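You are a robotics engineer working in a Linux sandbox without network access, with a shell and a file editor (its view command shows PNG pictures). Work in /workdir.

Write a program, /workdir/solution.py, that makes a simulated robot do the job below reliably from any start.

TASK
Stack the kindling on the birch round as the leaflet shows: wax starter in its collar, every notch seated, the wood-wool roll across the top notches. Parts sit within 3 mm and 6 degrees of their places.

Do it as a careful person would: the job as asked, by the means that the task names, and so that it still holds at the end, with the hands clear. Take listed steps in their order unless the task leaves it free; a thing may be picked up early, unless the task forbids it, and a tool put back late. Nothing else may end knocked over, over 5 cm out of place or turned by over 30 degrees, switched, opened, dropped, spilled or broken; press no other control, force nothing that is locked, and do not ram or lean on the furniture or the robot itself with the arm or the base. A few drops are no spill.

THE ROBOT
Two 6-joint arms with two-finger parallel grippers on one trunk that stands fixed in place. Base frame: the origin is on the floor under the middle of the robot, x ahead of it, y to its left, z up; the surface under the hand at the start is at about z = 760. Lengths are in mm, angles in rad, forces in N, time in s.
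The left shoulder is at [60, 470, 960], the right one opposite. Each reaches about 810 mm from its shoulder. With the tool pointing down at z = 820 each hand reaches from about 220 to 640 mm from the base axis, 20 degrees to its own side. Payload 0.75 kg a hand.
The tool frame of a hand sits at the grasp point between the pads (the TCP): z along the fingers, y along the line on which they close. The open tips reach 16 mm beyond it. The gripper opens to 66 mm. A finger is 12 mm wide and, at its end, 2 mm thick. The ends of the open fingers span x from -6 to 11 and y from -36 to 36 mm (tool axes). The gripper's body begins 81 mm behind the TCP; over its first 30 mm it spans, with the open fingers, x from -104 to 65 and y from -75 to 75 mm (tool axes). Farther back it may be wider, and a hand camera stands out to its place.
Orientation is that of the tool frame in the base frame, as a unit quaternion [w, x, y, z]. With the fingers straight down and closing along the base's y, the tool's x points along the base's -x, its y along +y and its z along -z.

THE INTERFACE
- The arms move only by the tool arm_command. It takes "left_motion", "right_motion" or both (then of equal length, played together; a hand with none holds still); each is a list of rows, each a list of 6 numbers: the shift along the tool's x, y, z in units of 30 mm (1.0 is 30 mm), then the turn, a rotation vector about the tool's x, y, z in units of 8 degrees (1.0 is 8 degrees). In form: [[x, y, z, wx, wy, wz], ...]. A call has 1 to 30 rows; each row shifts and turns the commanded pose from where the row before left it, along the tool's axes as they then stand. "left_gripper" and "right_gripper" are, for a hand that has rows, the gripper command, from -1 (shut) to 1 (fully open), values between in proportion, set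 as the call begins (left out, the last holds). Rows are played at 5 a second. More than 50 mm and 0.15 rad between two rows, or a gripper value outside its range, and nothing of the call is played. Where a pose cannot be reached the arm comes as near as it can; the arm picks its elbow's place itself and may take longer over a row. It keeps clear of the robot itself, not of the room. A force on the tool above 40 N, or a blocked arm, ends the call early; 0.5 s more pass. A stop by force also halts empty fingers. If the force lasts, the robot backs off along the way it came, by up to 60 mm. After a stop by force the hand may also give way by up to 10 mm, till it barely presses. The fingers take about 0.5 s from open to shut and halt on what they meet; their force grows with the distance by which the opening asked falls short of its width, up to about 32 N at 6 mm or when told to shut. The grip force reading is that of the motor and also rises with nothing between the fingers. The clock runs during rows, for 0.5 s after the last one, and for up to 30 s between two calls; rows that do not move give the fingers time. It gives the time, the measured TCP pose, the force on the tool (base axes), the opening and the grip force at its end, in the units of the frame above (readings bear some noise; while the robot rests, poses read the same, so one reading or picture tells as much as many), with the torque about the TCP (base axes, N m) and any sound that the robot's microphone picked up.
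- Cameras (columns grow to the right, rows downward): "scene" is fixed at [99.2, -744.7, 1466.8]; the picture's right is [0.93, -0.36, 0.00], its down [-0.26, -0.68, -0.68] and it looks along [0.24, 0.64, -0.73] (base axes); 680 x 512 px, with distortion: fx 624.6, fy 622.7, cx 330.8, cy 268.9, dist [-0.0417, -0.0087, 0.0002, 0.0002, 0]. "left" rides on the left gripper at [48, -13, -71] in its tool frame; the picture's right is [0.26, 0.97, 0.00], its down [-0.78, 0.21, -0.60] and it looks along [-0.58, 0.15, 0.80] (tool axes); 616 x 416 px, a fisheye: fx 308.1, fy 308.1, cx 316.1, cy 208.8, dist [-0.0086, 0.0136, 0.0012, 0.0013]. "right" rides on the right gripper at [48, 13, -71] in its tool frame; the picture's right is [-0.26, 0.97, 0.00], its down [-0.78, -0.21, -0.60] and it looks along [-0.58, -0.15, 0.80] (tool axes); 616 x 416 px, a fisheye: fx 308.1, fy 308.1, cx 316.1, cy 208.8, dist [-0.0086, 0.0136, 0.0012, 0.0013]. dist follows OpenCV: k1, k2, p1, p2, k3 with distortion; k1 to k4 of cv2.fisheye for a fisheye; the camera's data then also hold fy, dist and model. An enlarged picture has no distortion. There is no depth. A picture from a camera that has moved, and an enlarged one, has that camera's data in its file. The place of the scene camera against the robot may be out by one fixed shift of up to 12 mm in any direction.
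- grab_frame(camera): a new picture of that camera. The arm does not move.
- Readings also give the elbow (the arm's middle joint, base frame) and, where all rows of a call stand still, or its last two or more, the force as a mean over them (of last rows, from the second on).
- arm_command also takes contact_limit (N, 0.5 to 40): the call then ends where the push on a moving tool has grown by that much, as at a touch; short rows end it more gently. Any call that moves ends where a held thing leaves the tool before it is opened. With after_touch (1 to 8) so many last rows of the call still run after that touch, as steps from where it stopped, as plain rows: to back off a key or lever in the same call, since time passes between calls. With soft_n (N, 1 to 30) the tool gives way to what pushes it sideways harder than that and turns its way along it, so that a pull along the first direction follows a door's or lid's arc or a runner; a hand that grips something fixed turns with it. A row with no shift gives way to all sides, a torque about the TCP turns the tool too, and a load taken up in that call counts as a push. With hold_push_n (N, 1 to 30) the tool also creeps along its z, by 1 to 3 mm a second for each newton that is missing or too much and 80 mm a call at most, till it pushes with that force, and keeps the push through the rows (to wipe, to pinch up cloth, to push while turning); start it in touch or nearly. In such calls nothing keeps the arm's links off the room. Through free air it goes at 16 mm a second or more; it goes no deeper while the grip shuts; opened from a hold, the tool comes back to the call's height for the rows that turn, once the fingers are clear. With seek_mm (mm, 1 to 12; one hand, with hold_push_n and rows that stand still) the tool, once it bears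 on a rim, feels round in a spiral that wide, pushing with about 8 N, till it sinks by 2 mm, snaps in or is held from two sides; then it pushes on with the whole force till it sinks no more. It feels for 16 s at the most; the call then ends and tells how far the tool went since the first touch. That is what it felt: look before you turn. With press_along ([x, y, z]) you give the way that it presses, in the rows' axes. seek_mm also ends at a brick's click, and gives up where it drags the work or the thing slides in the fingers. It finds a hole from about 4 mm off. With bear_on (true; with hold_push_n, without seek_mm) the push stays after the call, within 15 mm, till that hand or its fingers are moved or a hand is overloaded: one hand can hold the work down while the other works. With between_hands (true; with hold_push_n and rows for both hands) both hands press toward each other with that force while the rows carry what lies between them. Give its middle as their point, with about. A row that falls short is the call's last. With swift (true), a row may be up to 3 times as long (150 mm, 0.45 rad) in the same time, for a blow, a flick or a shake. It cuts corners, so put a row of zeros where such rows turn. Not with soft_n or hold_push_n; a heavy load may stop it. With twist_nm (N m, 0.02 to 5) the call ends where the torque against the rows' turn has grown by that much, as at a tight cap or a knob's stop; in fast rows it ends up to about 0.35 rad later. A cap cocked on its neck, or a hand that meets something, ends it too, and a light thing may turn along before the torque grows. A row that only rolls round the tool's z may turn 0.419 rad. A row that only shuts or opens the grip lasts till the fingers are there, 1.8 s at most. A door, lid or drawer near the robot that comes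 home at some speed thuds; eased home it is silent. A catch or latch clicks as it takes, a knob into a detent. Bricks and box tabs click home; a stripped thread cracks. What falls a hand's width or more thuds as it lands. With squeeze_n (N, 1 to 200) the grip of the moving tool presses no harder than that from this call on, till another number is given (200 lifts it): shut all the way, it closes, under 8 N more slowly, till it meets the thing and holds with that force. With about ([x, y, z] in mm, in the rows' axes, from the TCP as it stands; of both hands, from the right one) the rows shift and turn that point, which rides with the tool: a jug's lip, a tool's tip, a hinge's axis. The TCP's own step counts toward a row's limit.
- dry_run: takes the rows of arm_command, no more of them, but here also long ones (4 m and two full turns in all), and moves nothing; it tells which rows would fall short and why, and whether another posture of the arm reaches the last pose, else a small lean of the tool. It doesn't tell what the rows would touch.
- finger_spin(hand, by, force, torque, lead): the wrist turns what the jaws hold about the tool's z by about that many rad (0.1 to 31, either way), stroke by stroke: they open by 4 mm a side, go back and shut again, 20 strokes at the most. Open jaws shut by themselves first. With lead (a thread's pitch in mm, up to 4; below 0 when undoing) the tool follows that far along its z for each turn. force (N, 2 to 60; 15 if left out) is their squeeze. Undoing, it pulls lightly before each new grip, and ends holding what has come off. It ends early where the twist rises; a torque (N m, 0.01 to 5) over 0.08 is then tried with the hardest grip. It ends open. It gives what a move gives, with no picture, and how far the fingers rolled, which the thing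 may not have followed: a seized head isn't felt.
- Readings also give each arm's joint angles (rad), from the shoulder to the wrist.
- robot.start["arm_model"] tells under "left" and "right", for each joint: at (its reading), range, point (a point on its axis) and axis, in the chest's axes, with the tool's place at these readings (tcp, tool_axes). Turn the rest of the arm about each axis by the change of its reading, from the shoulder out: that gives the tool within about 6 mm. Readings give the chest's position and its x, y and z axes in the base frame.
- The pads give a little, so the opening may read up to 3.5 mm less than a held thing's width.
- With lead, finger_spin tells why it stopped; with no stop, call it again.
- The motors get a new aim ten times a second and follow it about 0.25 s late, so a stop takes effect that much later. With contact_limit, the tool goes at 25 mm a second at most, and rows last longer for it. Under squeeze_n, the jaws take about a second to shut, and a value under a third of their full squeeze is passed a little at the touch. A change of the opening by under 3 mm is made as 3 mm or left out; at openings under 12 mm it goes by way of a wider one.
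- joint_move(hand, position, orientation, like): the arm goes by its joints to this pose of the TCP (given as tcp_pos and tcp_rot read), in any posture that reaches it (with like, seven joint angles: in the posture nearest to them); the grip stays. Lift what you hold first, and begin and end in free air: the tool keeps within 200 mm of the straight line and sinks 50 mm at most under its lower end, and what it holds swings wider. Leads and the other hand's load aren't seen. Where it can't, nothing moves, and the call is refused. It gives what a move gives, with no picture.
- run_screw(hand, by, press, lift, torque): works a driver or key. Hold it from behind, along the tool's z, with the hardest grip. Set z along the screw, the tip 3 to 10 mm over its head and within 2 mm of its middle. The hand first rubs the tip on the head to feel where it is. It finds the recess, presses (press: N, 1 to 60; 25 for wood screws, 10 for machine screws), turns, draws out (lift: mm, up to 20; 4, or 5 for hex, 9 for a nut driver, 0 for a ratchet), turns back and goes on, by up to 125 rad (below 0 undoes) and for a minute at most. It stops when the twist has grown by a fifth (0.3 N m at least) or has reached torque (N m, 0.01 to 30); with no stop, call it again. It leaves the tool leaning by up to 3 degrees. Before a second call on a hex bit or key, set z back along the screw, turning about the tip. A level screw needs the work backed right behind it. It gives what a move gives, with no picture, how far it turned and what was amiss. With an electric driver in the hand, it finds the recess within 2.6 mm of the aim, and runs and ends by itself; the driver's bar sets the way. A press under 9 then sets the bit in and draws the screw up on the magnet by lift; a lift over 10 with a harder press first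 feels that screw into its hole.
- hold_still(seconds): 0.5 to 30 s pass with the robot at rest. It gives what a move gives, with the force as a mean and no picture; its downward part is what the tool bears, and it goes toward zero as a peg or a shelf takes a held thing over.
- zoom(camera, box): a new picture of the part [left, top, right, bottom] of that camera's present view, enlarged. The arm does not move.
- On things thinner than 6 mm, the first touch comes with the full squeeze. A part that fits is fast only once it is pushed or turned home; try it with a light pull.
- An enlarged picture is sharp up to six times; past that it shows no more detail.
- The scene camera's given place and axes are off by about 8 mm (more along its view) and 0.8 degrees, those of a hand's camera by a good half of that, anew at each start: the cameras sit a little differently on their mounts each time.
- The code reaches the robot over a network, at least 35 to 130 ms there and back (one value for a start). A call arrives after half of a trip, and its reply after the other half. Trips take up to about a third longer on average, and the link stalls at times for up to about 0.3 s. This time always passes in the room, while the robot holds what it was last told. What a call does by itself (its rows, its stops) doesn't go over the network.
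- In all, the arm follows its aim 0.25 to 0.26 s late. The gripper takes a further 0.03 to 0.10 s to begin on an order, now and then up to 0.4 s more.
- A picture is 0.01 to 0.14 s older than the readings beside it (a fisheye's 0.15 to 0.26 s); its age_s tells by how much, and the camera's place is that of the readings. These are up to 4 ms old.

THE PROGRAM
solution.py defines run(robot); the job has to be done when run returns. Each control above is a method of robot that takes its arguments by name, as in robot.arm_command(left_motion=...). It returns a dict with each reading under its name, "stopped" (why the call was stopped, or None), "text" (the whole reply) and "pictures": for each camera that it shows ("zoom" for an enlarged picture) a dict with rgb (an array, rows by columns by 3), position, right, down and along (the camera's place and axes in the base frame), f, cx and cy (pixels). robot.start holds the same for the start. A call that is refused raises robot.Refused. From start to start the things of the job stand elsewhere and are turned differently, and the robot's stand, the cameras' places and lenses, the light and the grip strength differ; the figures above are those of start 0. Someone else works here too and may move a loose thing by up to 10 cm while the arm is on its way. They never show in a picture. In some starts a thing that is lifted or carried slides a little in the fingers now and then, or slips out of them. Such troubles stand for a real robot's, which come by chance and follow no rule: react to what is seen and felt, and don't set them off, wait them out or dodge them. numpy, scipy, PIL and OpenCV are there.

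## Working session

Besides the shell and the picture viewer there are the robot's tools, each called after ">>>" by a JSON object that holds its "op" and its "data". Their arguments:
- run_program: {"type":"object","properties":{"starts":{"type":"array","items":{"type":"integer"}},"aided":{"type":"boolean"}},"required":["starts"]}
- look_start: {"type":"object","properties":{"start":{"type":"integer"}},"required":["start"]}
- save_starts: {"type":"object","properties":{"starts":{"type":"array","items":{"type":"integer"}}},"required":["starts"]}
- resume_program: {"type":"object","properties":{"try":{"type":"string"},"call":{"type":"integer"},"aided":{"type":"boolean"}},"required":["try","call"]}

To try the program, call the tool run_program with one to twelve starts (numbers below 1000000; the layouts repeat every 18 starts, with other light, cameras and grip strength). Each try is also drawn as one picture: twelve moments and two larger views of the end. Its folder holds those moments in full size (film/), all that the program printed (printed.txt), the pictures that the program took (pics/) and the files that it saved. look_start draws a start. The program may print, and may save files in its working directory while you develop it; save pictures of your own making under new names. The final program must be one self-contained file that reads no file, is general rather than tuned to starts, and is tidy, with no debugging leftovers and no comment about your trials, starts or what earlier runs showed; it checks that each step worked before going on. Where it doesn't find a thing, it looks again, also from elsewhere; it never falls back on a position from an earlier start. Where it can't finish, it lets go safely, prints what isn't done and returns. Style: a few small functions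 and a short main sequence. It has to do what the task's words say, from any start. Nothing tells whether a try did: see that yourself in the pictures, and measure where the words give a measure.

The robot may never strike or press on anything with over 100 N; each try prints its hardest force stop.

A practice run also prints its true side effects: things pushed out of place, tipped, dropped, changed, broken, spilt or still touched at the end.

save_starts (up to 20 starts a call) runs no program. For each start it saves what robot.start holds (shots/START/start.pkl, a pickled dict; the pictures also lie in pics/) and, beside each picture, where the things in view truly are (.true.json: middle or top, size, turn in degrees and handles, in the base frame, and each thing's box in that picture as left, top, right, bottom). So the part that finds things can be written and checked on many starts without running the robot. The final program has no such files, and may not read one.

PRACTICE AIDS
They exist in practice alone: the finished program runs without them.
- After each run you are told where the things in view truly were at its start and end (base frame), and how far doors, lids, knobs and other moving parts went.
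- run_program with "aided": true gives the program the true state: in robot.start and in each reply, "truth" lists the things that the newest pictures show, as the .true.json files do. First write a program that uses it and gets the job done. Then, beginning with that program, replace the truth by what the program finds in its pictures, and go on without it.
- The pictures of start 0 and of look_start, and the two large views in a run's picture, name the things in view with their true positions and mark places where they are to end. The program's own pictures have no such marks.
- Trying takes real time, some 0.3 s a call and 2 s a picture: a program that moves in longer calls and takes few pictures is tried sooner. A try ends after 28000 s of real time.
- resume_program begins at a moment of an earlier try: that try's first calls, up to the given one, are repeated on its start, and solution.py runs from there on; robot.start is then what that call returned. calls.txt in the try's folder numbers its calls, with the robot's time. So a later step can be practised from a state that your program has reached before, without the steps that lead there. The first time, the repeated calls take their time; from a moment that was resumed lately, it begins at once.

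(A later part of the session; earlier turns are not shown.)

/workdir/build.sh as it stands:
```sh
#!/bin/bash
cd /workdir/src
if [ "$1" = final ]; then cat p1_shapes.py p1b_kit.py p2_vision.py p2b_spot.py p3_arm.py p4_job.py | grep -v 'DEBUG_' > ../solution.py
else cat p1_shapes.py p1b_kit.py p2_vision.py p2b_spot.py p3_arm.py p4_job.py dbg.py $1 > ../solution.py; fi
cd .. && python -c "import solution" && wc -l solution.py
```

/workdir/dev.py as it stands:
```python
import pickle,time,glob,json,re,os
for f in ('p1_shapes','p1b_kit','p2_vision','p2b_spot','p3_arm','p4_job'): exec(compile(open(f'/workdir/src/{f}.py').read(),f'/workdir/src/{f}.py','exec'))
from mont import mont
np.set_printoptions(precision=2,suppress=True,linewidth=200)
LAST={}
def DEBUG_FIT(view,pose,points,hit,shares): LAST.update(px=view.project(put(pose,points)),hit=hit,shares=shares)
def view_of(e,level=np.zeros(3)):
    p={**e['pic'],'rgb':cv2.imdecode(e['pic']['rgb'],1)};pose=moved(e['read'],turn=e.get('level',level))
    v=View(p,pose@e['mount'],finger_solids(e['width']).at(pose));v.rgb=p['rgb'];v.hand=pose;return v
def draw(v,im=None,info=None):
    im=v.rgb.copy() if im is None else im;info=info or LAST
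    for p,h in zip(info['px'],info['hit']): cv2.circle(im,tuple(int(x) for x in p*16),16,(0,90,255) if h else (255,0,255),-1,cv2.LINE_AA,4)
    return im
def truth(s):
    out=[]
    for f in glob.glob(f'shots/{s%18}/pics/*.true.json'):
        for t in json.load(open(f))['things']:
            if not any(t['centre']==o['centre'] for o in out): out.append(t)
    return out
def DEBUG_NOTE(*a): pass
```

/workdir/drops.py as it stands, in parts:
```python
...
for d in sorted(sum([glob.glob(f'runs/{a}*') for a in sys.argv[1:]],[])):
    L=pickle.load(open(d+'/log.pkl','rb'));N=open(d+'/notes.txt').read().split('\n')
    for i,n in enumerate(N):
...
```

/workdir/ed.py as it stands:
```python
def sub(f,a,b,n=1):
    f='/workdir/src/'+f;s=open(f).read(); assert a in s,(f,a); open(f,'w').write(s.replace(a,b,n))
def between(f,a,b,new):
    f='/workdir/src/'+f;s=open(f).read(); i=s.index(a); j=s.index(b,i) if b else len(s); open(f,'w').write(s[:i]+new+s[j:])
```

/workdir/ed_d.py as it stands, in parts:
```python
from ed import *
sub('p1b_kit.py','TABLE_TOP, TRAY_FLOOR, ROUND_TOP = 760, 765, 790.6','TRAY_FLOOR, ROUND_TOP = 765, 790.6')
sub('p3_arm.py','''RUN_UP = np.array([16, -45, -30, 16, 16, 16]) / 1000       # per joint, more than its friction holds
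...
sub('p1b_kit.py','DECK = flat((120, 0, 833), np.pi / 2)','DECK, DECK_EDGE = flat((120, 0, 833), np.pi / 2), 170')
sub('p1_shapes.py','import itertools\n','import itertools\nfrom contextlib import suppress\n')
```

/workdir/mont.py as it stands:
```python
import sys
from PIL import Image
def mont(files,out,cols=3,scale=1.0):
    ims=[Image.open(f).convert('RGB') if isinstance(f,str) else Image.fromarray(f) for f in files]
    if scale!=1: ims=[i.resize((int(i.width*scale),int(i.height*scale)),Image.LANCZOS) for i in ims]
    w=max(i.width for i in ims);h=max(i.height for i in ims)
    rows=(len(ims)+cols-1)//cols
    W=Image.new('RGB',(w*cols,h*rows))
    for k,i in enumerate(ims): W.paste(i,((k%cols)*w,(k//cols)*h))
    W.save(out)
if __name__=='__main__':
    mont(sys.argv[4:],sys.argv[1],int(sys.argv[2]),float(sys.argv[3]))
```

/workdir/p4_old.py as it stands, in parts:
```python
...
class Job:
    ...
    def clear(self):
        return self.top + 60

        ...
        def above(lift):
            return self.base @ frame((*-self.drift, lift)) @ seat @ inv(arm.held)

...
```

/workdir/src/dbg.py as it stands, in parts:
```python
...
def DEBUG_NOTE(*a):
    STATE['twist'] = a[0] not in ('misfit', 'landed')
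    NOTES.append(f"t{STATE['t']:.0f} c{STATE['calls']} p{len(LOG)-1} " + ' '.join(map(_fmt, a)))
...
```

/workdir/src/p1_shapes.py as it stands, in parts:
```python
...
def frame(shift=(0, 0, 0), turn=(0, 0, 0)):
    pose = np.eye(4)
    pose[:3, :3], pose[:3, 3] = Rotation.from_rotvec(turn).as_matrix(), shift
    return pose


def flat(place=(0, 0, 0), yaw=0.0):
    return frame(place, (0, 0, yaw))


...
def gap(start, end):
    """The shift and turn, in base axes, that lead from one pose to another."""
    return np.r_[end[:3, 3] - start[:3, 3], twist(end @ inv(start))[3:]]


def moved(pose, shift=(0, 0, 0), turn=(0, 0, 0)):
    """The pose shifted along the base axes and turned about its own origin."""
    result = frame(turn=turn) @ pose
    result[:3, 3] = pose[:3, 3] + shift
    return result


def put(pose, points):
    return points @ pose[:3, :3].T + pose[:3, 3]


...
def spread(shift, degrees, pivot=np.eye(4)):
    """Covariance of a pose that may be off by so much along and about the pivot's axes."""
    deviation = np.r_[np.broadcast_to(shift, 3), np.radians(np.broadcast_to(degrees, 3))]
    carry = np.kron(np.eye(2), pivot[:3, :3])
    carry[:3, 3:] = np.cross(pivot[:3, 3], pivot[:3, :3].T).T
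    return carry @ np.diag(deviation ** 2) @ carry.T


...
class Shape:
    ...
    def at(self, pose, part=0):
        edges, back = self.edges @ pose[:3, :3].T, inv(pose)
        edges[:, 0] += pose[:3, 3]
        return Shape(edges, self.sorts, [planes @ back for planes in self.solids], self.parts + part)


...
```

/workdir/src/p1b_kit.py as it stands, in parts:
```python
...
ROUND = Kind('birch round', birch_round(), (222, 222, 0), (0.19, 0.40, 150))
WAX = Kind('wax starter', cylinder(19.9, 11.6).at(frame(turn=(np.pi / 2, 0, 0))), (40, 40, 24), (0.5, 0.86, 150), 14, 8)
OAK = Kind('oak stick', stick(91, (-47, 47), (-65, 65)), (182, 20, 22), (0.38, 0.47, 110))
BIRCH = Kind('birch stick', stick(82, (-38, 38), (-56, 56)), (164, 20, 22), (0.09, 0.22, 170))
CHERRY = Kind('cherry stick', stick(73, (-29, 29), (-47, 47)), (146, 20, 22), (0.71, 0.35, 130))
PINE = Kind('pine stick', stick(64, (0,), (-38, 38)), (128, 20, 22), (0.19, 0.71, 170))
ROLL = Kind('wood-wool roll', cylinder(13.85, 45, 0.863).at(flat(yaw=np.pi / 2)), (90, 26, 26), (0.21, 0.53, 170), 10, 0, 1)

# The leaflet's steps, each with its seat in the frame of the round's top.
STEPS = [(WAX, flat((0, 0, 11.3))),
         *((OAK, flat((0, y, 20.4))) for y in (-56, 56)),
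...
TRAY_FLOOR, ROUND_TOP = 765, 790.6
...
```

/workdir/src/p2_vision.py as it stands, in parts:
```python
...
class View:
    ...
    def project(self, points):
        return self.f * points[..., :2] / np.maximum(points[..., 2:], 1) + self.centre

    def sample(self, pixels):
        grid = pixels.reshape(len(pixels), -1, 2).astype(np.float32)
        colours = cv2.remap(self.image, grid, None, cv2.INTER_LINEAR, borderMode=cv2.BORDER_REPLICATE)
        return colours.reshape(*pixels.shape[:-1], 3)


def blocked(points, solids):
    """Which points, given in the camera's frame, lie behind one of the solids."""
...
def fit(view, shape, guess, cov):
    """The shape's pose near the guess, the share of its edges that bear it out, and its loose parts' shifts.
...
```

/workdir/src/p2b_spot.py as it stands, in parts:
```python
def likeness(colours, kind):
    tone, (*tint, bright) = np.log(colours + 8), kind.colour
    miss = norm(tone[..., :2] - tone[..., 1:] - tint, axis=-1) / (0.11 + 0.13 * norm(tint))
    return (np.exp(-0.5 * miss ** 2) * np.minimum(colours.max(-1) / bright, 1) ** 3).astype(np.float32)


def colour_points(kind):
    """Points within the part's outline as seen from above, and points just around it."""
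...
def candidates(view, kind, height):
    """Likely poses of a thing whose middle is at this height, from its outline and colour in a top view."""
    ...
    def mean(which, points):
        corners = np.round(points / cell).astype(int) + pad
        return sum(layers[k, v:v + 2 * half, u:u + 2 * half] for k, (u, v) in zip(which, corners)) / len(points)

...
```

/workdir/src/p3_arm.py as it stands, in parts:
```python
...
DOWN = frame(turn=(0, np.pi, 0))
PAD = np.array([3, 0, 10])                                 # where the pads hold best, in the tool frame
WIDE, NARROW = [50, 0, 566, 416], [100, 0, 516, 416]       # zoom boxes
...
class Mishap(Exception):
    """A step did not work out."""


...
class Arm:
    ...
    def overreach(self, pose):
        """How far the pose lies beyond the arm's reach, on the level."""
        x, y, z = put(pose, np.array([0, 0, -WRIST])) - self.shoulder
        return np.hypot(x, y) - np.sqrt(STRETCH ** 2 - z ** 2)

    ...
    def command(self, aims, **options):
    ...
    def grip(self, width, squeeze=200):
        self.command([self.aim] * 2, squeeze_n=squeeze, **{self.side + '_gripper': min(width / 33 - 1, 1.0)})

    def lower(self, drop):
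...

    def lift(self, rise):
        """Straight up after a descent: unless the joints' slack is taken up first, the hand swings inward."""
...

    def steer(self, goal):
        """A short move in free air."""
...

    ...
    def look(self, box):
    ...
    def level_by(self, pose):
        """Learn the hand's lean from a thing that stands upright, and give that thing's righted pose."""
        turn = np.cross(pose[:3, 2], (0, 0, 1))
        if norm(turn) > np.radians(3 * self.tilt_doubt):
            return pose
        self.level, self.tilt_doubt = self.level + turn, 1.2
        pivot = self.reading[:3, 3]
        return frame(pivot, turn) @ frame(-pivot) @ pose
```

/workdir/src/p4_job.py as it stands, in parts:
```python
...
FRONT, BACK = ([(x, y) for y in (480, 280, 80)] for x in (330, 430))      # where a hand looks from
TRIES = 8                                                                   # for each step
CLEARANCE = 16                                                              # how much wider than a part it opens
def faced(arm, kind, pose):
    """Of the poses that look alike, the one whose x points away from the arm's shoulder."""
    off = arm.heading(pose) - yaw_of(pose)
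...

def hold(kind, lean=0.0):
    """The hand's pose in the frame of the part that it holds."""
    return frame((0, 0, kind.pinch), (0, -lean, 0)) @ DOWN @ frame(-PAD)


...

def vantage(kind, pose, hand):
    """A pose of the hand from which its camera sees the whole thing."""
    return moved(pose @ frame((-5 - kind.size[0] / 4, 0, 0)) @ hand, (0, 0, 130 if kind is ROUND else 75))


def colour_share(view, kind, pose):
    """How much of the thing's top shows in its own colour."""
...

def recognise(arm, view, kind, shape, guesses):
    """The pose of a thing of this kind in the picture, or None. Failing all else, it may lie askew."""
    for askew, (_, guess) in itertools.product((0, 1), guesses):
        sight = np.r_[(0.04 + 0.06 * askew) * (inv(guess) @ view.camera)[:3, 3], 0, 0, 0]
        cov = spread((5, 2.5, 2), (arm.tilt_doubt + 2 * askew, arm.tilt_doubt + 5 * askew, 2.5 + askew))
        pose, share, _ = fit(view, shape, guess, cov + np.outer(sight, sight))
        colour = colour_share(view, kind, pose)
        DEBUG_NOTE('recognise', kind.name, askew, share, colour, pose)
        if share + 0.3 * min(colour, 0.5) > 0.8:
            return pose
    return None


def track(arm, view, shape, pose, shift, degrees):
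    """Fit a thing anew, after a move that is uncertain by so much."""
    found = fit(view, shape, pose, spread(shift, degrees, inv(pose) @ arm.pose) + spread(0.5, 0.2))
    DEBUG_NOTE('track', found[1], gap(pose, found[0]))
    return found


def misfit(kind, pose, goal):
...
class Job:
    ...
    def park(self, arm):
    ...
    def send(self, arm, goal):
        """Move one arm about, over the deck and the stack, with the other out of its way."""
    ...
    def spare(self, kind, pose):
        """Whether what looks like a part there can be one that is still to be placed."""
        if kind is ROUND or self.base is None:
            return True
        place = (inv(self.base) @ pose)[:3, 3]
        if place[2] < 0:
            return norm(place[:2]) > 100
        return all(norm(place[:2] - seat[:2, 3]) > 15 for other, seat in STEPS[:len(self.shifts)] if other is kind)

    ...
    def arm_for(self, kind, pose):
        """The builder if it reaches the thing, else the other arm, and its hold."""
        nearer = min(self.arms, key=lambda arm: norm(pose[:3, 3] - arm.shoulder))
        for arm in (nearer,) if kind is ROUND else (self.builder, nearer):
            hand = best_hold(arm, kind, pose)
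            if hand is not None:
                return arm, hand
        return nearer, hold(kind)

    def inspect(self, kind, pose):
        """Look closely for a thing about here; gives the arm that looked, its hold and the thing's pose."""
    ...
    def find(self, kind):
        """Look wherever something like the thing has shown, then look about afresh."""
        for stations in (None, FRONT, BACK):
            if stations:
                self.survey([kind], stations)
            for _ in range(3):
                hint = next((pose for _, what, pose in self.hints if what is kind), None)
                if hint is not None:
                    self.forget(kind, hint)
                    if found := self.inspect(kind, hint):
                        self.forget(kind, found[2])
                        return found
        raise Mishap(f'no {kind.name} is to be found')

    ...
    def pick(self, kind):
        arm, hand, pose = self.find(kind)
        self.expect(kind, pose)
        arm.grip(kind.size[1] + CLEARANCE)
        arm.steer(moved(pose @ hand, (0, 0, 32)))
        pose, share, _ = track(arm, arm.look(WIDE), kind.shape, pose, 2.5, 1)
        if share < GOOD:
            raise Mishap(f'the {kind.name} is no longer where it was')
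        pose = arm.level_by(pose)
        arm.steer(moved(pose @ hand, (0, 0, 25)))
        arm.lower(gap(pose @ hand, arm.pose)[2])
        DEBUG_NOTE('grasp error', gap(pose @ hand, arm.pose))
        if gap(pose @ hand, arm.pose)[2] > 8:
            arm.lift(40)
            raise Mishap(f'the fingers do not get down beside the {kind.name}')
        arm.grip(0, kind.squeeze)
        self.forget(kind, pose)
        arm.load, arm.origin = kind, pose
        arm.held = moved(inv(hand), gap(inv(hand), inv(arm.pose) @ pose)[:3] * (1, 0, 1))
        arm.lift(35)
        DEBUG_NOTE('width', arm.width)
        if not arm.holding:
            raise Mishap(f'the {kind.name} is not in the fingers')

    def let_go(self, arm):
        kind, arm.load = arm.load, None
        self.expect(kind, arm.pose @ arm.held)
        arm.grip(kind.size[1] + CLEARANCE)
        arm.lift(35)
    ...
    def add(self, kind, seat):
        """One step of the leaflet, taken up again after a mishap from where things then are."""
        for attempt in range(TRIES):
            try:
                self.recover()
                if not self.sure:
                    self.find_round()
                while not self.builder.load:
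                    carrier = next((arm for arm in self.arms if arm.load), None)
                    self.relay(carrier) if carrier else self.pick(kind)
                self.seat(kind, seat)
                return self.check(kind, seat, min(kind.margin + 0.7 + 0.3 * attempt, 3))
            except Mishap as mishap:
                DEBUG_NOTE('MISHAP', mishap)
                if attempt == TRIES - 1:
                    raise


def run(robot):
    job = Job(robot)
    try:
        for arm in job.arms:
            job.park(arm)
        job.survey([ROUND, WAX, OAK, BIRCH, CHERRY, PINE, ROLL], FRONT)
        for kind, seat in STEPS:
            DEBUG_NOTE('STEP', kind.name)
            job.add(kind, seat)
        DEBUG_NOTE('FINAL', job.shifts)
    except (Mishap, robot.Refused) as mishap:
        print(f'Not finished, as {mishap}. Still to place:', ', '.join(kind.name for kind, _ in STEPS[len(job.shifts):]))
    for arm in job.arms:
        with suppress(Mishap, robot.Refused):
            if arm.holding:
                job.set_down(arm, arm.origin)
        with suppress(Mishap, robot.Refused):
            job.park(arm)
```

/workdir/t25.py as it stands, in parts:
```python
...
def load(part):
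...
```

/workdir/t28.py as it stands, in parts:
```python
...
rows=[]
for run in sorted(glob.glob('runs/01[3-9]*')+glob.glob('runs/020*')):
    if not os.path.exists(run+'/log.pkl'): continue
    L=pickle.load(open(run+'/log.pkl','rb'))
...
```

View /workdir/pics/m1.png

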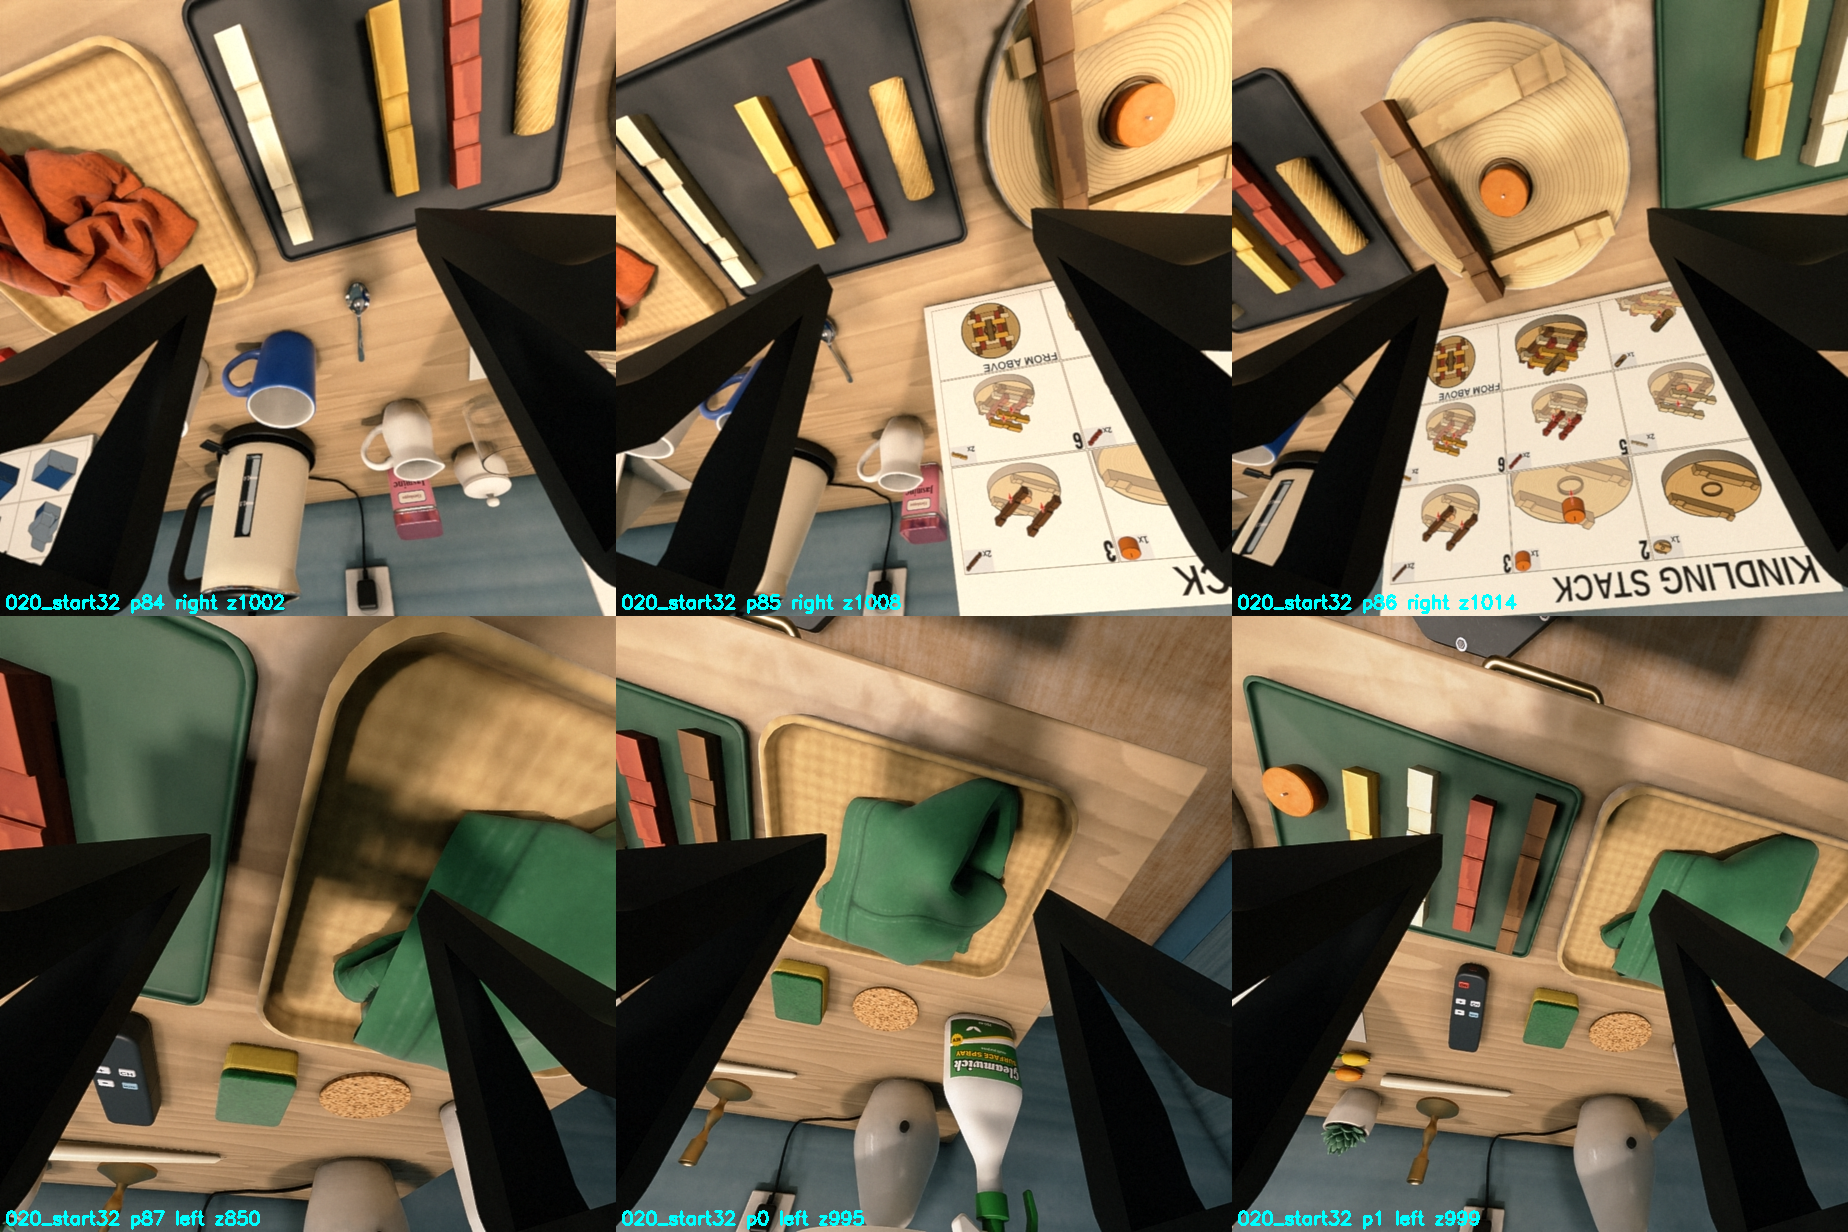

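```bash
cd /workdir && cat > t29.py <<'E'
from dev import *
KINDS={k.name:k for k in [ROUND,WAX,OAK,BIRCH,CHERRY,PINE,ROLL]}
def cs(view,kind,pose,points):
    seen = put(inv(view.camera) @ pose, np.c_[points, np.full(len(points), 0.4 * kind.size[2])])
    pixels = view.project(seen)
    shows = (pixels > 0).all(1) & (pixels < view.size).all(1) & ~blocked(seen, view.hidden.at(inv(view.camera)).solids)
    return np.mean(shows * likeness(view.sample(pixels[:, None])[:, 0], kind))
rows=[]
for run in sorted(glob.glob('runs/01[5-9]*')+glob.glob('runs/020*')):
    if not os.path.exists(run+'/log.pkl'): continue
    L=pickle.load(open(run+'/log.pkl','rb'));V={}
    for l in open(run+'/notes.txt'):
        m=re.match(r't\d+ c\d+ p(\d+) recognise ([a-z\- ]+?) (?:([01]) )?([\d.]+) ([\d.]+) \[(\S+) (\S+) (\S+) yaw (\S+) tilt (\S+)\]',l)
        if not m or float(m[4])<0.6: continue
        p=int(m[1]);kind=KINDS[m[2]];e=L[p]
        if p not in V: V={p:view_of(e)}
        c=np.array([float(m[k]) for k in(6,7,8)])
        F=[f['pose'] for f in e['fits'] if norm(f['pose'][:3,3]-c)<1]
        if not F: continue
        T=[t for t in e['truth'] if t['name'].endswith(kind.name) and t.get('centre') and norm(np.array(t['centre'][:2])-c[:2])<22]
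        lab='false' if not T else 'side' if T[0].get('tilt',0)>45 else 'true'
        i,a=(cs(V[p],kind,F[0],pts) for pts in colour_points(kind))
        rows.append((kind.name,lab,float(m[4]),round(float(i),2),round(float(a),2),m[3],c[2],float(m[10]),run[5:],p))
for name in KINDS:
    for lab in('true','side','false'):
        R=[r for r in rows if r[:2]==(name,lab)]
        if not R: continue
        sc=lambda r:r[2]+0.3*min(r[3]-r[4],0.5)
        R.sort(key=sc,reverse=lab!='true')
        print(name,lab,len(R),'around',np.percentile([r[4] for r in R],[50,100]).round(2))
        for r in R[:3 if lab=='true' else 4]: print('    %.2f'%sc(r),*r[2:])
E
OMP_NUM_THREADS=1 timeout 570 python t29.py
```

```text
birch round true 27 around [0.19 0.31]
    0.73 0.71 0.14 0.08 1 792.0 1.2 019_start29 212
    0.74 0.72 0.14 0.08 0 792.0 1.2 019_start29 212
    0.78 0.71 0.36 0.12 0 792.0 1.1 019_start29 75
wax starter true 16 around [0.   0.05]
    1.03 0.88 0.83 0.0 0 775.0 0.7 017_start0 7
    1.06 0.91 0.55 0.0 0 778.0 1.6 019_start21 7
    1.07 0.92 0.93 0.03 0 803.0 0.7 019_start29 24
oak stick true 42 around [0.16 0.25]
    0.95 0.8 0.85 0.02 0 841.0 0.3 020_start32 22
    0.99 0.87 0.63 0.23 0 776.0 0.7 020_start32 13
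    1.01 0.94 0.47 0.25 0 777.0 2.2 020_start23 22
oak stick false 32 around [0.18 0.64]
    0.83 0.7 0.51 0.08 0 775.0 1.0 020_start32 112
    0.82 0.71 0.48 0.11 0 776.0 0.5 020_start32 89
    0.81 0.69 0.47 0.08 0 787.0 0.9 020_start32 134
    0.80 0.68 0.67 0.27 1 760.0 5.5 020_start32 110
birch stick true 42 around [0.14 0.24]
    0.82 0.67 0.63 0.03 0 848.0 0.7 019_start29 54
    0.85 0.7 0.64 0.1 0 779.0 0.3 018_start10 34
    0.91 0.83 0.51 0.24 0 775.0 0.4 019_start29 51
cherry stick true 37 around [0.   0.07]
    0.87 0.72 0.6 0.03 0 773.0 3.4 020_start19 60
    0.88 0.73 0.64 0.0 0 772.0 1.0 020_start20 45
    0.93 0.78 0.63 0.0 0 845.0 3.2 020_start19 50
cherry stick side 16 around [0.02 0.03]
    0.85 0.7 0.56 0.03 0 768.0 0.4 020_start20 123
    0.82 0.67 0.53 0.03 0 784.0 0.4 020_start20 50
    0.82 0.67 0.63 0.01 0 761.0 2.6 020_start20 121
    0.81 0.66 0.66 0.01 0 772.0 6.1 020_start20 48
cherry stick false 55 around [0.02 0.23]
    0.93 0.93 0.01 0.0 0 774.0 0.8 020_start20 60
    0.93 0.93 0.01 0.02 0 851.0 0.4 020_start19 57
    0.87 0.88 0.0 0.02 1 769.0 6.5 020_start19 52
    0.87 0.75 0.44 0.03 1 770.0 9.0 020_start20 105
pine stick true 32 around [0.   0.18]
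    0.80 0.69 0.37 0.0 0 778.0 1.0 018_start26 61
    0.93 0.78 0.53 0.0 0 848.0 2.0 017_start0 64
    0.93 0.87 0.39 0.18 0 856.0 0.3 019_start21 241
wood-wool roll true 18 around [0.02 0.36]
    1.03 0.92 0.64 0.26 0 874.0 0.2 020_start23 84
    1.05 0.91 0.83 0.36 0 874.0 0.3 020_start23 93
    1.05 0.94 0.61 0.23 0 874.0 0.2 020_start23 94
wood-wool roll false 1 around [0.08 0.08]
    0.92 0.82 0.41 0.08 0 878.0 0.1 020_start23 92
```

```bash
cd /workdir && python - <<'E'
from ed import *
sub('p4_job.py',"if share + 0.3 * min(colour, 0.5) > 0.8:","if colour > 0.1 and share + 0.3 * min(colour, 0.5) > 0.8:")
sub('p4_job.py','''        """Whether what looks like a part there can be one that is still to be placed."""
        if kind is ROUND or self.base is None:
            return True
''','''        """Whether a part that is still to be placed can lie there, short of the tall things at the back."""
        if kind is ROUND or self.base is None:
            return True
        if pose[0, 3] > self.base[0, 3] + 110 or pose[2, 3] < TRAY_FLOOR - 10:
            return False
''')
sub('p4_job.py',"for stations in (None, FRONT, BACK):","for stations in (None, FRONT, BACK, FRONT):")
sub('p4_job.py',"if what is kind), None)","if what is kind and self.spare(kind, pose)), None)")
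sub('p4_job.py',"raise Mishap(f'no {kind.name} is to be found')","raise Stuck(f'no {kind.name} is to be found')")
sub('p3_arm.py','''    """A step did not work out."""
''','''    """A step did not work out, but may be taken up again."""


class Stuck(Exception):
    """The job cannot go on."""
''')
sub('p4_job.py','''        arm.lift(35)
        DEBUG_NOTE('width', arm.width)
        if not arm.holding:
            raise Mishap(f'the {kind.name} is not in the fingers')
''','''        DEBUG_NOTE('width', arm.width)
        if not arm.holding:
            self.let_go(arm)
            raise Mishap(f'the fingers have not closed on the {kind.name}')
        arm.lift(35)
        if not arm.holding:
            raise Mishap(f'the {kind.name} has slipped from the fingers')
''')
sub('p4_job.py','''        arm.grip(kind.size[1] + CLEARANCE)
        arm.lift(35)

    def set_down''','''        arm.grip(max(arm.width, kind.size[1]) + CLEARANCE)
        arm.lift(35)

    def set_down''')
sub('p4_job.py','''                if attempt == TRIES - 1:
                    raise
''','''                trouble = mishap
        raise Stuck(trouble)
''')
sub('p4_job.py',"except (Mishap, robot.Refused) as mishap:\n        print(f'Not finished, as {mishap}.","except (Mishap, Stuck, robot.Refused) as trouble:\n        print(f'Not finished, as {trouble}.")
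E
cat src/probe_lift.py; cat > src/probe_roll.py <<'E'

def tstate(robot, name, y):
    robot.grab_frame(camera='scene')
    return [(t['centre'], t['yaw'], t['tilt']) for t in STATE['truth'] if name in t['name'] and abs(t['centre'][1] - y) < 200]
def _run(robot):
    job = Job(robot)
    for arm in job.arms: job.park(arm)
    job.builder = job.arms[1]
    arm = job.builder; job.send(arm, flat((330, -380, 1000)) @ DOWN); view = arm.look(NARROW)
    for kind, side, inside, depth in ((BIRCH, -1, 9, 3), (OAK, -1, 7, 3), (PINE, -1, 9, 5), (CHERRY, -1, 5, 3)):
        pose = next(candidates(view, kind, 776))[1]
        arm, hand, pose = job.inspect(kind, pose)
        arm.grip(36); arm.steer(moved(pose @ hand, (0, 0, 32)))
        pose, share, _ = track(arm, arm.look(WIDE), kind.shape, pose, 2.5, 1); pose = arm.level_by(pose)
        print(kind.name, 'before', tstate(robot, kind.name, -400))
        arm.grip(0)
        tip = pose @ frame((12 * (kind is PINE) * 1.6, side * (10 - inside), 11)) @ DOWN @ frame((-3, 0, -16))
        arm.steer(moved(tip, (0, 0, 12))); arm.lower(gap(tip, arm.pose)[2] + depth)
        print('  touch', gap(tip, arm.pose)[:3], STATE['F'])
        way = side * pose[:3, 1]
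        for d in (12, 12, 12):
            arm.command([moved(arm.aim, way * d * s) for s in (.33, .66, 1)])
            print('  ', gap(tip, arm.pose)[:3], STATE['F'], tstate(robot, kind.name, -400))
        arm.lift(35); arm.look(WIDE); print('  after', tstate(robot, kind.name, -400))
E
./build.sh probe_roll.py
```

```text
def run(robot):
    job = Job(robot); out = []
    for arm in job.arms: job.park(arm)
    for arm, spots in zip(job.arms, ([(390, 120, 0), (390, 120, 90), (390, 230, 0)], [(390, -75, 0), (390, -120, 90)])):
        for x, y, yaw in spots:
            pose = faced(arm, OAK, flat((x, y, 870), np.radians(yaw))) @ DOWN
            job.send(arm, moved(pose, (0, 0, 55)))
            arm.steer(moved(pose, (0, 0, 20))); arm.steer(moved(pose, (0, 0, 11))); arm.nudge(-11)
            rec = [(arm.order, arm.reading, arm.joints, arm.jacobian())]
            for k in range(14):
                arm.command([moved(arm.aim, (0, 0, 2 if k < 10 else 6))])
                rec.append((arm.order, arm.reading, arm.joints, arm.jacobian()))
            out.append((arm.side, arm.heading(pose), rec))
    job.park(arm)
    pickle.dump(out, open('lift.pkl', 'wb'))
979 solution.py
```

>>> {"op": "run_program", "data": {"starts": [0], "aided": true}}

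```text
start 0: the program ran to its end; ended at 79 s after 79 calls; force stops 0; side effects: none; picture: runs/021_start0/film.png
truly, at the start (base frame, mm): birch round middle [388.0, -73.0, 784.0], turned -94.0 degrees; notched oak stick middle [373.0, 317.0, 776.0], turned 177.0 degrees; notched oak stick middle [370.0, -415.0, 776.0], turned -180.0 degrees; notched birch stick middle [370.0, -468.0, 776.0], turned -180.0 degrees; notched birch stick middle [368.0, 211.0, 776.0], turned 177.0 degrees; notched cherry stick middle [371.0, 264.0, 776.0], turned 177.0 degrees; notched cherry stick middle [370.0, -309.0, 776.0], turned -180.0 degrees; notched pine stick middle [370.0, -362.0, 776.0], turned -180.0 degrees; notched pine stick middle [366.0, 158.0, 776.0], turned 177.0 degrees; wax starter middle [333.0, 103.0, 777.0], turned 87.0 degrees; wood-wool roll middle [370.0, -254.0, 779.0], turned 90.0 degrees; green kindling tray middle [368.0, 209.0, 765.0], turned -93.0 degrees; black kindling tray middle [370.0, -360.0, 765.0], turned -90.0 degrees; kindling leaflet middle [648.0, -92.0, 893.0], turned -85.0 degrees; teaspoon middle [590.0, -440.0, 767.0], turned 170.0 degrees
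truly, at the end (base frame, mm): birch round middle [388.0, -73.0, 784.0], turned -94.0 degrees; notched oak stick middle [373.0, 317.0, 776.0], turned 177.0 degrees; notched oak stick middle [371.0, -436.0, 775.0], turned -180.0 degrees; notched birch stick middle [371.0, -483.0, 778.0], turned 179.0 degrees; notched birch stick middle [368.0, 211.0, 776.0], turned 177.0 degrees; notched cherry stick middle [371.0, 264.0, 776.0], turned 177.0 degrees; notched cherry stick middle [371.0, -330.0, 775.0], turned -180.0 degrees; notched pine stick middle [371.0, -380.0, 775.0], turned -180.0 degrees; notched pine stick middle [366.0, 158.0, 776.0], turned 177.0 degrees; wax starter middle [333.0, 103.0, 777.0], turned 87.0 degrees; wood-wool roll middle [371.0, -254.0, 779.0], turned 90.0 degrees; black kindling tray middle [371.0, -360.0, 765.0], turned -90.0 degrees; right table drawer middle [410.0, -400.0, 650.0], slid to 0.0 (shut 0.0, open 330.0); teaspoon middle [590.0, -440.0, 767.0], turned 170.0 degrees; green shorts middle [393.0, 528.0, 792.0], its own corners (two of the hem, then the upper outer ends) [[400.0, 573.0, 768.0], [394.0, 470.0, 767.0], [382.0, 479.0, 793.0], [348.0, 481.0, 767.0]], the middle of its top edge [403.0, 440.0, 803.0], 27% lying open; flat shorts basket middle [380.0, 515.0, 775.0], turned 90.0 degrees
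truly, parts that move: right table drawer slides from 0 (shut) to 330 (open) mm: 0 at the start, 0 to 0 on the way, 0 at the end
birch stick before [([370.0, -468.0, 776.0], -180.0, 0)]
  touch [ 0.89 -0.96  0.54] [-5.2, 0.5, 24.6]
   [ 1.09 -1.46  0.54] [-6.0, 6.0, 23.0] [([370.0, -468.0, 776.0], -180.0, 0)]
   [ -0.31 -25.56  -4.96] [-0.9, -0.3, 2.3] [([370.0, -482.0, 779.0], 179.0, 65)]
   [ -1.61 -35.56  -6.16] [-3.9, 0.9, 1.9] [([370.0, -483.0, 778.0], 179.0, 73)]
  after [([370.0, -483.0, 778.0], 179.0, 73)]
oak stick before [([370.0, -415.0, 776.0], -180.0, 0)]
  touch [-0.18  0.96  0.22] [-2.7, -0.2, 18.4]
   [0.22 0.36 0.12] [-0.4, 7.5, 17.1] [([371.0, -415.0, 776.0], -180.0, 0)]
   [  1.02 -22.94  -3.38] [1.9, -0.5, 2.9] [([371.0, -428.0, 780.0], -180.0, 52)]
   [  1.62 -34.34  -3.58] [1.4, 0.5, 2.9] [([371.0, -436.0, 775.0], -180.0, 90)]
  after [([371.0, -436.0, 775.0], -180.0, 90)]
pine stick before [([370.0, -362.0, 776.0], -180.0, 0)]
  touch [0.44 0.15 0.89] [-5.4, -1.7, 26.2]
   [ 0.64 -0.15  1.09] [-3.4, 5.1, 24.0] [([371.0, -362.0, 776.0], -180.0, 0)]
   [  4.24 -20.15   0.39] [2.1, -1.8, 8.6] [([371.0, -374.0, 780.0], -180.0, 49)]
   [  1.74 -36.05  -6.61] [2.3, 0.6, 2.0] [([371.0, -380.0, 775.0], -180.0, 90)]
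  after [([371.0, -380.0, 775.0], -180.0, 90)]
cherry stick before [([371.0, -309.0, 776.0], -180.0, 0)]
  touch [0.31 0.32 0.74] [-1.2, -0.8, 17.9]
   [0.11 0.02 1.04] [1.7, 7.5, 14.2] [([371.0, -309.0, 776.0], -180.0, 0)]
   [  1.51 -22.88  -3.56] [1.4, 0.1, 3.0] [([371.0, -325.0, 779.0], -180.0, 66)]
   [  1.11 -35.98  -6.96] [3.4, 2.5, 0.5] [([371.0, -330.0, 775.0], -180.0, 90)]
  after [([371.0, -330.0, 775.0], -180.0, 90)]
real 85 s steps 0 mishaps 0
```

```bash
cd /workdir && cp -r src src_before_roll && python - <<'E'
from ed import *
sub('p1_shapes.py','''def put(pose, points):''','''def unroll(pose):
    """The quarter turns about its length that bring a stick on its side or back upright."""
    quarters = np.round(np.arctan2(pose[2, 1], pose[2, 2]) / (np.pi / 2))
    return frame(turn=(-quarters * np.pi / 2, 0, 0))


def put(pose, points):''')
sub('p1b_kit.py','''
# The leaflet's steps''','''STICKS = OAK, BIRCH, CHERRY, PINE

# The leaflet's steps''')
sub('p3_arm.py','''        """Learn the hand's lean from a thing that stands upright, and give that thing's righted pose."""
        turn = np.cross(pose[:3, 2], (0, 0, 1))''','''        """Learn the hand's lean from a thing that lies level, and give that thing's righted pose."""
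        turn = np.cross((pose @ unroll(pose))[:3, 2], (0, 0, 1))''')
between('p4_job.py','def hold(kind, lean=0.0):','def vantage(','''def hold(kind, pose, lean=0.0):
    """The pose, in the part's own frame, of a hand that takes it from above."""
    return unroll(pose) @ frame((0, 0, kind.pinch), (0, -lean, 0)) @ DOWN @ frame(-PAD)


def best_hold(arm, kind, pose):
    """The most upright hold with which the arm reaches the part, or None."""
    pose = faced(arm, kind, pose)
    holds = (hold(kind, pose, lean) for lean in ((0, 0.18, 0.36) if kind in (WAX, ROLL) else (0,)))
    return next((hand for hand in holds if arm.overreach(moved(pose @ hand, (0, 0, 50))) < 0), None)


''')
sub('p4_job.py',"return nearer, hold(kind)","return nearer, hold(kind, faced(nearer, kind, pose))")
sub('p4_job.py',"seen = put(inv(view.camera) @ pose, np.c_[points","seen = put(inv(view.camera) @ pose @ unroll(pose), np.c_[points")
between('p4_job.py','def recognise(','def track(','''def recognise(arm, view, kind, shape, guesses):
    """The pose of a thing of this kind in the picture, or None. It may lie askew, or a stick rolled over."""
    best, found = 0.8, None
    rolls = np.pi / 2 * np.arange(4 if kind in STICKS else 1)
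    for askew, (_, guess), roll in itertools.product((0, 1), guesses, rolls):
        guess = guess @ frame(turn=(roll, 0, 0))
        sight = np.r_[(0.04 + 0.06 * askew) * (inv(guess) @ view.camera)[:3, 3], 0, 0, 0]
        cov = spread((5, 2.5, 2), (arm.tilt_doubt + 7 * askew, arm.tilt_doubt + 5 * askew, 2.5 + askew), unroll(guess))
        pose, share, _ = fit(view, shape, guess, cov + np.outer(sight, sight))
        colour = colour_share(view, kind, pose)
        DEBUG_NOTE('recognise', kind.name, askew, share, colour, pose)
        rating = share + 0.3 * min(colour, 0.5) - 0.05 * askew
        if colour > 0.1 and rating > best:
            best, found = rating, pose
        if best > 0.98:
            break
    return found


''')
E
cat ed.py; cat > t30.py <<'E'
from dev import *
import sys
KINDS={k.name:k for k in [ROUND,WAX,OAK,BIRCH,CHERRY,PINE,ROLL]}
class A: tilt_doubt=1.2
N=[]
def DEBUG_NOTE(*a): N.append(a)
import dev; dev.DEBUG_NOTE=DEBUG_NOTE
roll=lambda p:round(np.degrees(np.arctan2(p[2,1],p[2,2])))
for run in sys.argv[1:]:
    L=pickle.load(open(f'runs/{run}/log.pkl','rb'));done=set()
    for l in open(f'runs/{run}/notes.txt'):
        m=re.match(r't\d+ c\d+ p(\d+) recognise ([a-z]+ stick) (?:([01]) )?([\d.]+) ([\d.]+) \[(\S+) (\S+) (\S+) yaw',l)
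        if not m or int(m[1]) in done or float(m[4])<0.5: continue
        p=int(m[1]);kind=KINDS[m[2]];e=L[p];c=np.array([float(m[k]) for k in(6,7,8)])
        T=[t for t in e['truth'] if t['name'].endswith(kind.name) and t.get('centre') and norm(np.array(t['centre'][:2])-c[:2])<22]
        if not T: continue
        done.add(p);v=view_of(e);N.clear();t=time.time();A.tilt_doubt=1.2 if e['level'].any() else 3
        G=list(candidates(v,kind,T[0]['centre'][2]))
        r=recognise(A,v,kind,kind.shape,G)
        by={}
        for n in N:
            if norm(n[5][:2,3]-c[:2])<15: k=round(roll(n[5])/90)%4;by[k]=max(by.get(k,0),round(float(n[3]),2))
        if len(N)>1 or T[0]['tilt']>20: print(run,p,kind.name,'true tilt',T[0]['tilt'],'->',None if r is None else (roll(r),round(norm(r[:2,3]-T[0]['centre'][:2]))),by,len(N),'%.1fs'%(time.time()-t),flush=True)
    print(run,len(done),'looks')
E
OMP_NUM_THREADS=1 timeout 570 python t30.py 020_start20 020_start19 018_start10 018_start26 019_start29 017_start0
```

```text
def sub(f,a,b,n=1):
    f='/workdir/src/'+f;s=open(f).read(); assert a in s,(f,a); open(f,'w').write(s.replace(a,b,n))
def between(f,a,b,new):
    f='/workdir/src/'+f;s=open(f).read(); i=s.index(a); j=s.index(b,i) if b else len(s); open(f,'w').write(s[:i]+new+s[j:])
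020_start20 30 birch stick true tilt 0 -> (9, 17) {0: 0.92, 1: 0.7, 2: 0.66, 3: 0.73} 21 3.0s
020_start20 45 cherry stick true tilt 0 -> (12, 21) {0: 0.93, 1: 0.48, 2: 0.72, 3: 0.43} 21 3.0s
020_start20 47 cherry stick true tilt 90 -> (100, 20) {0: 0.72, 1: 0.88, 2: 0.64, 3: 0.47} 40 5.9s
020_start20 48 cherry stick true tilt 90 -> (100, 19) {0: 0.59, 1: 0.94, 2: 0.64, 3: 0.34} 22 2.9s
020_start20 50 cherry stick true tilt 90 -> (90, 11) {0: 0.5, 1: 0.86} 2 0.5s
020_start20 52 cherry stick true tilt 90 -> (98, 15) {0: 0.61, 1: 0.92, 2: 0.65, 3: 0.66} 22 2.9s
020_start20 59 cherry stick true tilt 90 -> (98, 16) {0: 0.59, 1: 0.96, 2: 0.45, 3: 0.62} 22 3.4s
020_start20 62 cherry stick true tilt 90 -> (98, 13) {0: 0.54, 1: 0.91, 2: 0.52, 3: 0.58} 22 3.0s
020_start20 69 cherry stick true tilt 90 -> (98, 15) {0: 0.69, 1: 0.93, 2: 0.35, 3: 0.48} 22 3.4s
020_start20 71 cherry stick true tilt 90 -> (101, 15) {0: 0.71, 1: 0.96, 2: 0.5, 3: 0.5} 22 3.1s
020_start20 83 cherry stick true tilt 90 -> (103, 23) {0: 0.64, 1: 0.86, 2: 0.55, 3: 0.57} 40 6.1s
020_start20 93 cherry stick true tilt 90 -> (103, 24) {0: 0.64, 1: 0.88, 2: 0.59, 3: 0.53} 22 3.5s
020_start20 106 cherry stick true tilt 90 -> (103, 23) {0: 0.73, 1: 0.84, 2: 0.56, 3: 0.47} 40 6.3s
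020_start20 121 cherry stick true tilt 90 -> (103, 24) {0: 0.7, 1: 0.88, 2: 0.7, 3: 0.67} 40 5.0s
020_start20 123 cherry stick true tilt 90 -> (105, 20) {0: 0.69, 1: 0.93, 2: 0.67, 3: 0.37} 22 3.3s
020_start20 125 cherry stick true tilt 90 -> (106, 22) {0: 0.67, 1: 0.93, 2: 0.58, 3: 0.34} 22 3.3s
020_start20 23 looks
020_start19 50 cherry stick true tilt 0 -> (-5, 4) {0: 0.93, 1: 0.52, 2: 0.56, 3: 0.48} 21 3.1s
020_start19 60 cherry stick true tilt 0 -> (1, 11) {0: 0.96, 1: 0.54, 2: 0.61, 3: 0.65} 21 3.0s
020_start19 10 looks
018_start10 34 birch stick true tilt 0 -> (0, 1) {0: 0.79, 1: 0.6, 2: 0.53, 3: 0.64} 40 5.6s
018_start10 12 looks
018_start26 61 pine stick true tilt 0 -> (0, 15) {0: 0.69, 1: 0.35, 2: 0.52, 3: 0.56} 40 4.5s
018_start26 11 looks
019_start29 54 birch stick true tilt 0 -> (0, 3) {0: 0.8, 1: 0.66, 2: 0.52, 3: 0.63} 40 5.9s
019_start29 12 looks
017_start0 64 pine stick true tilt 0 -> (-1, 18) {0: 0.97, 1: 0.28, 2: 0.56, 3: 0.49} 21 2.5s
017_start0 14 looks
```

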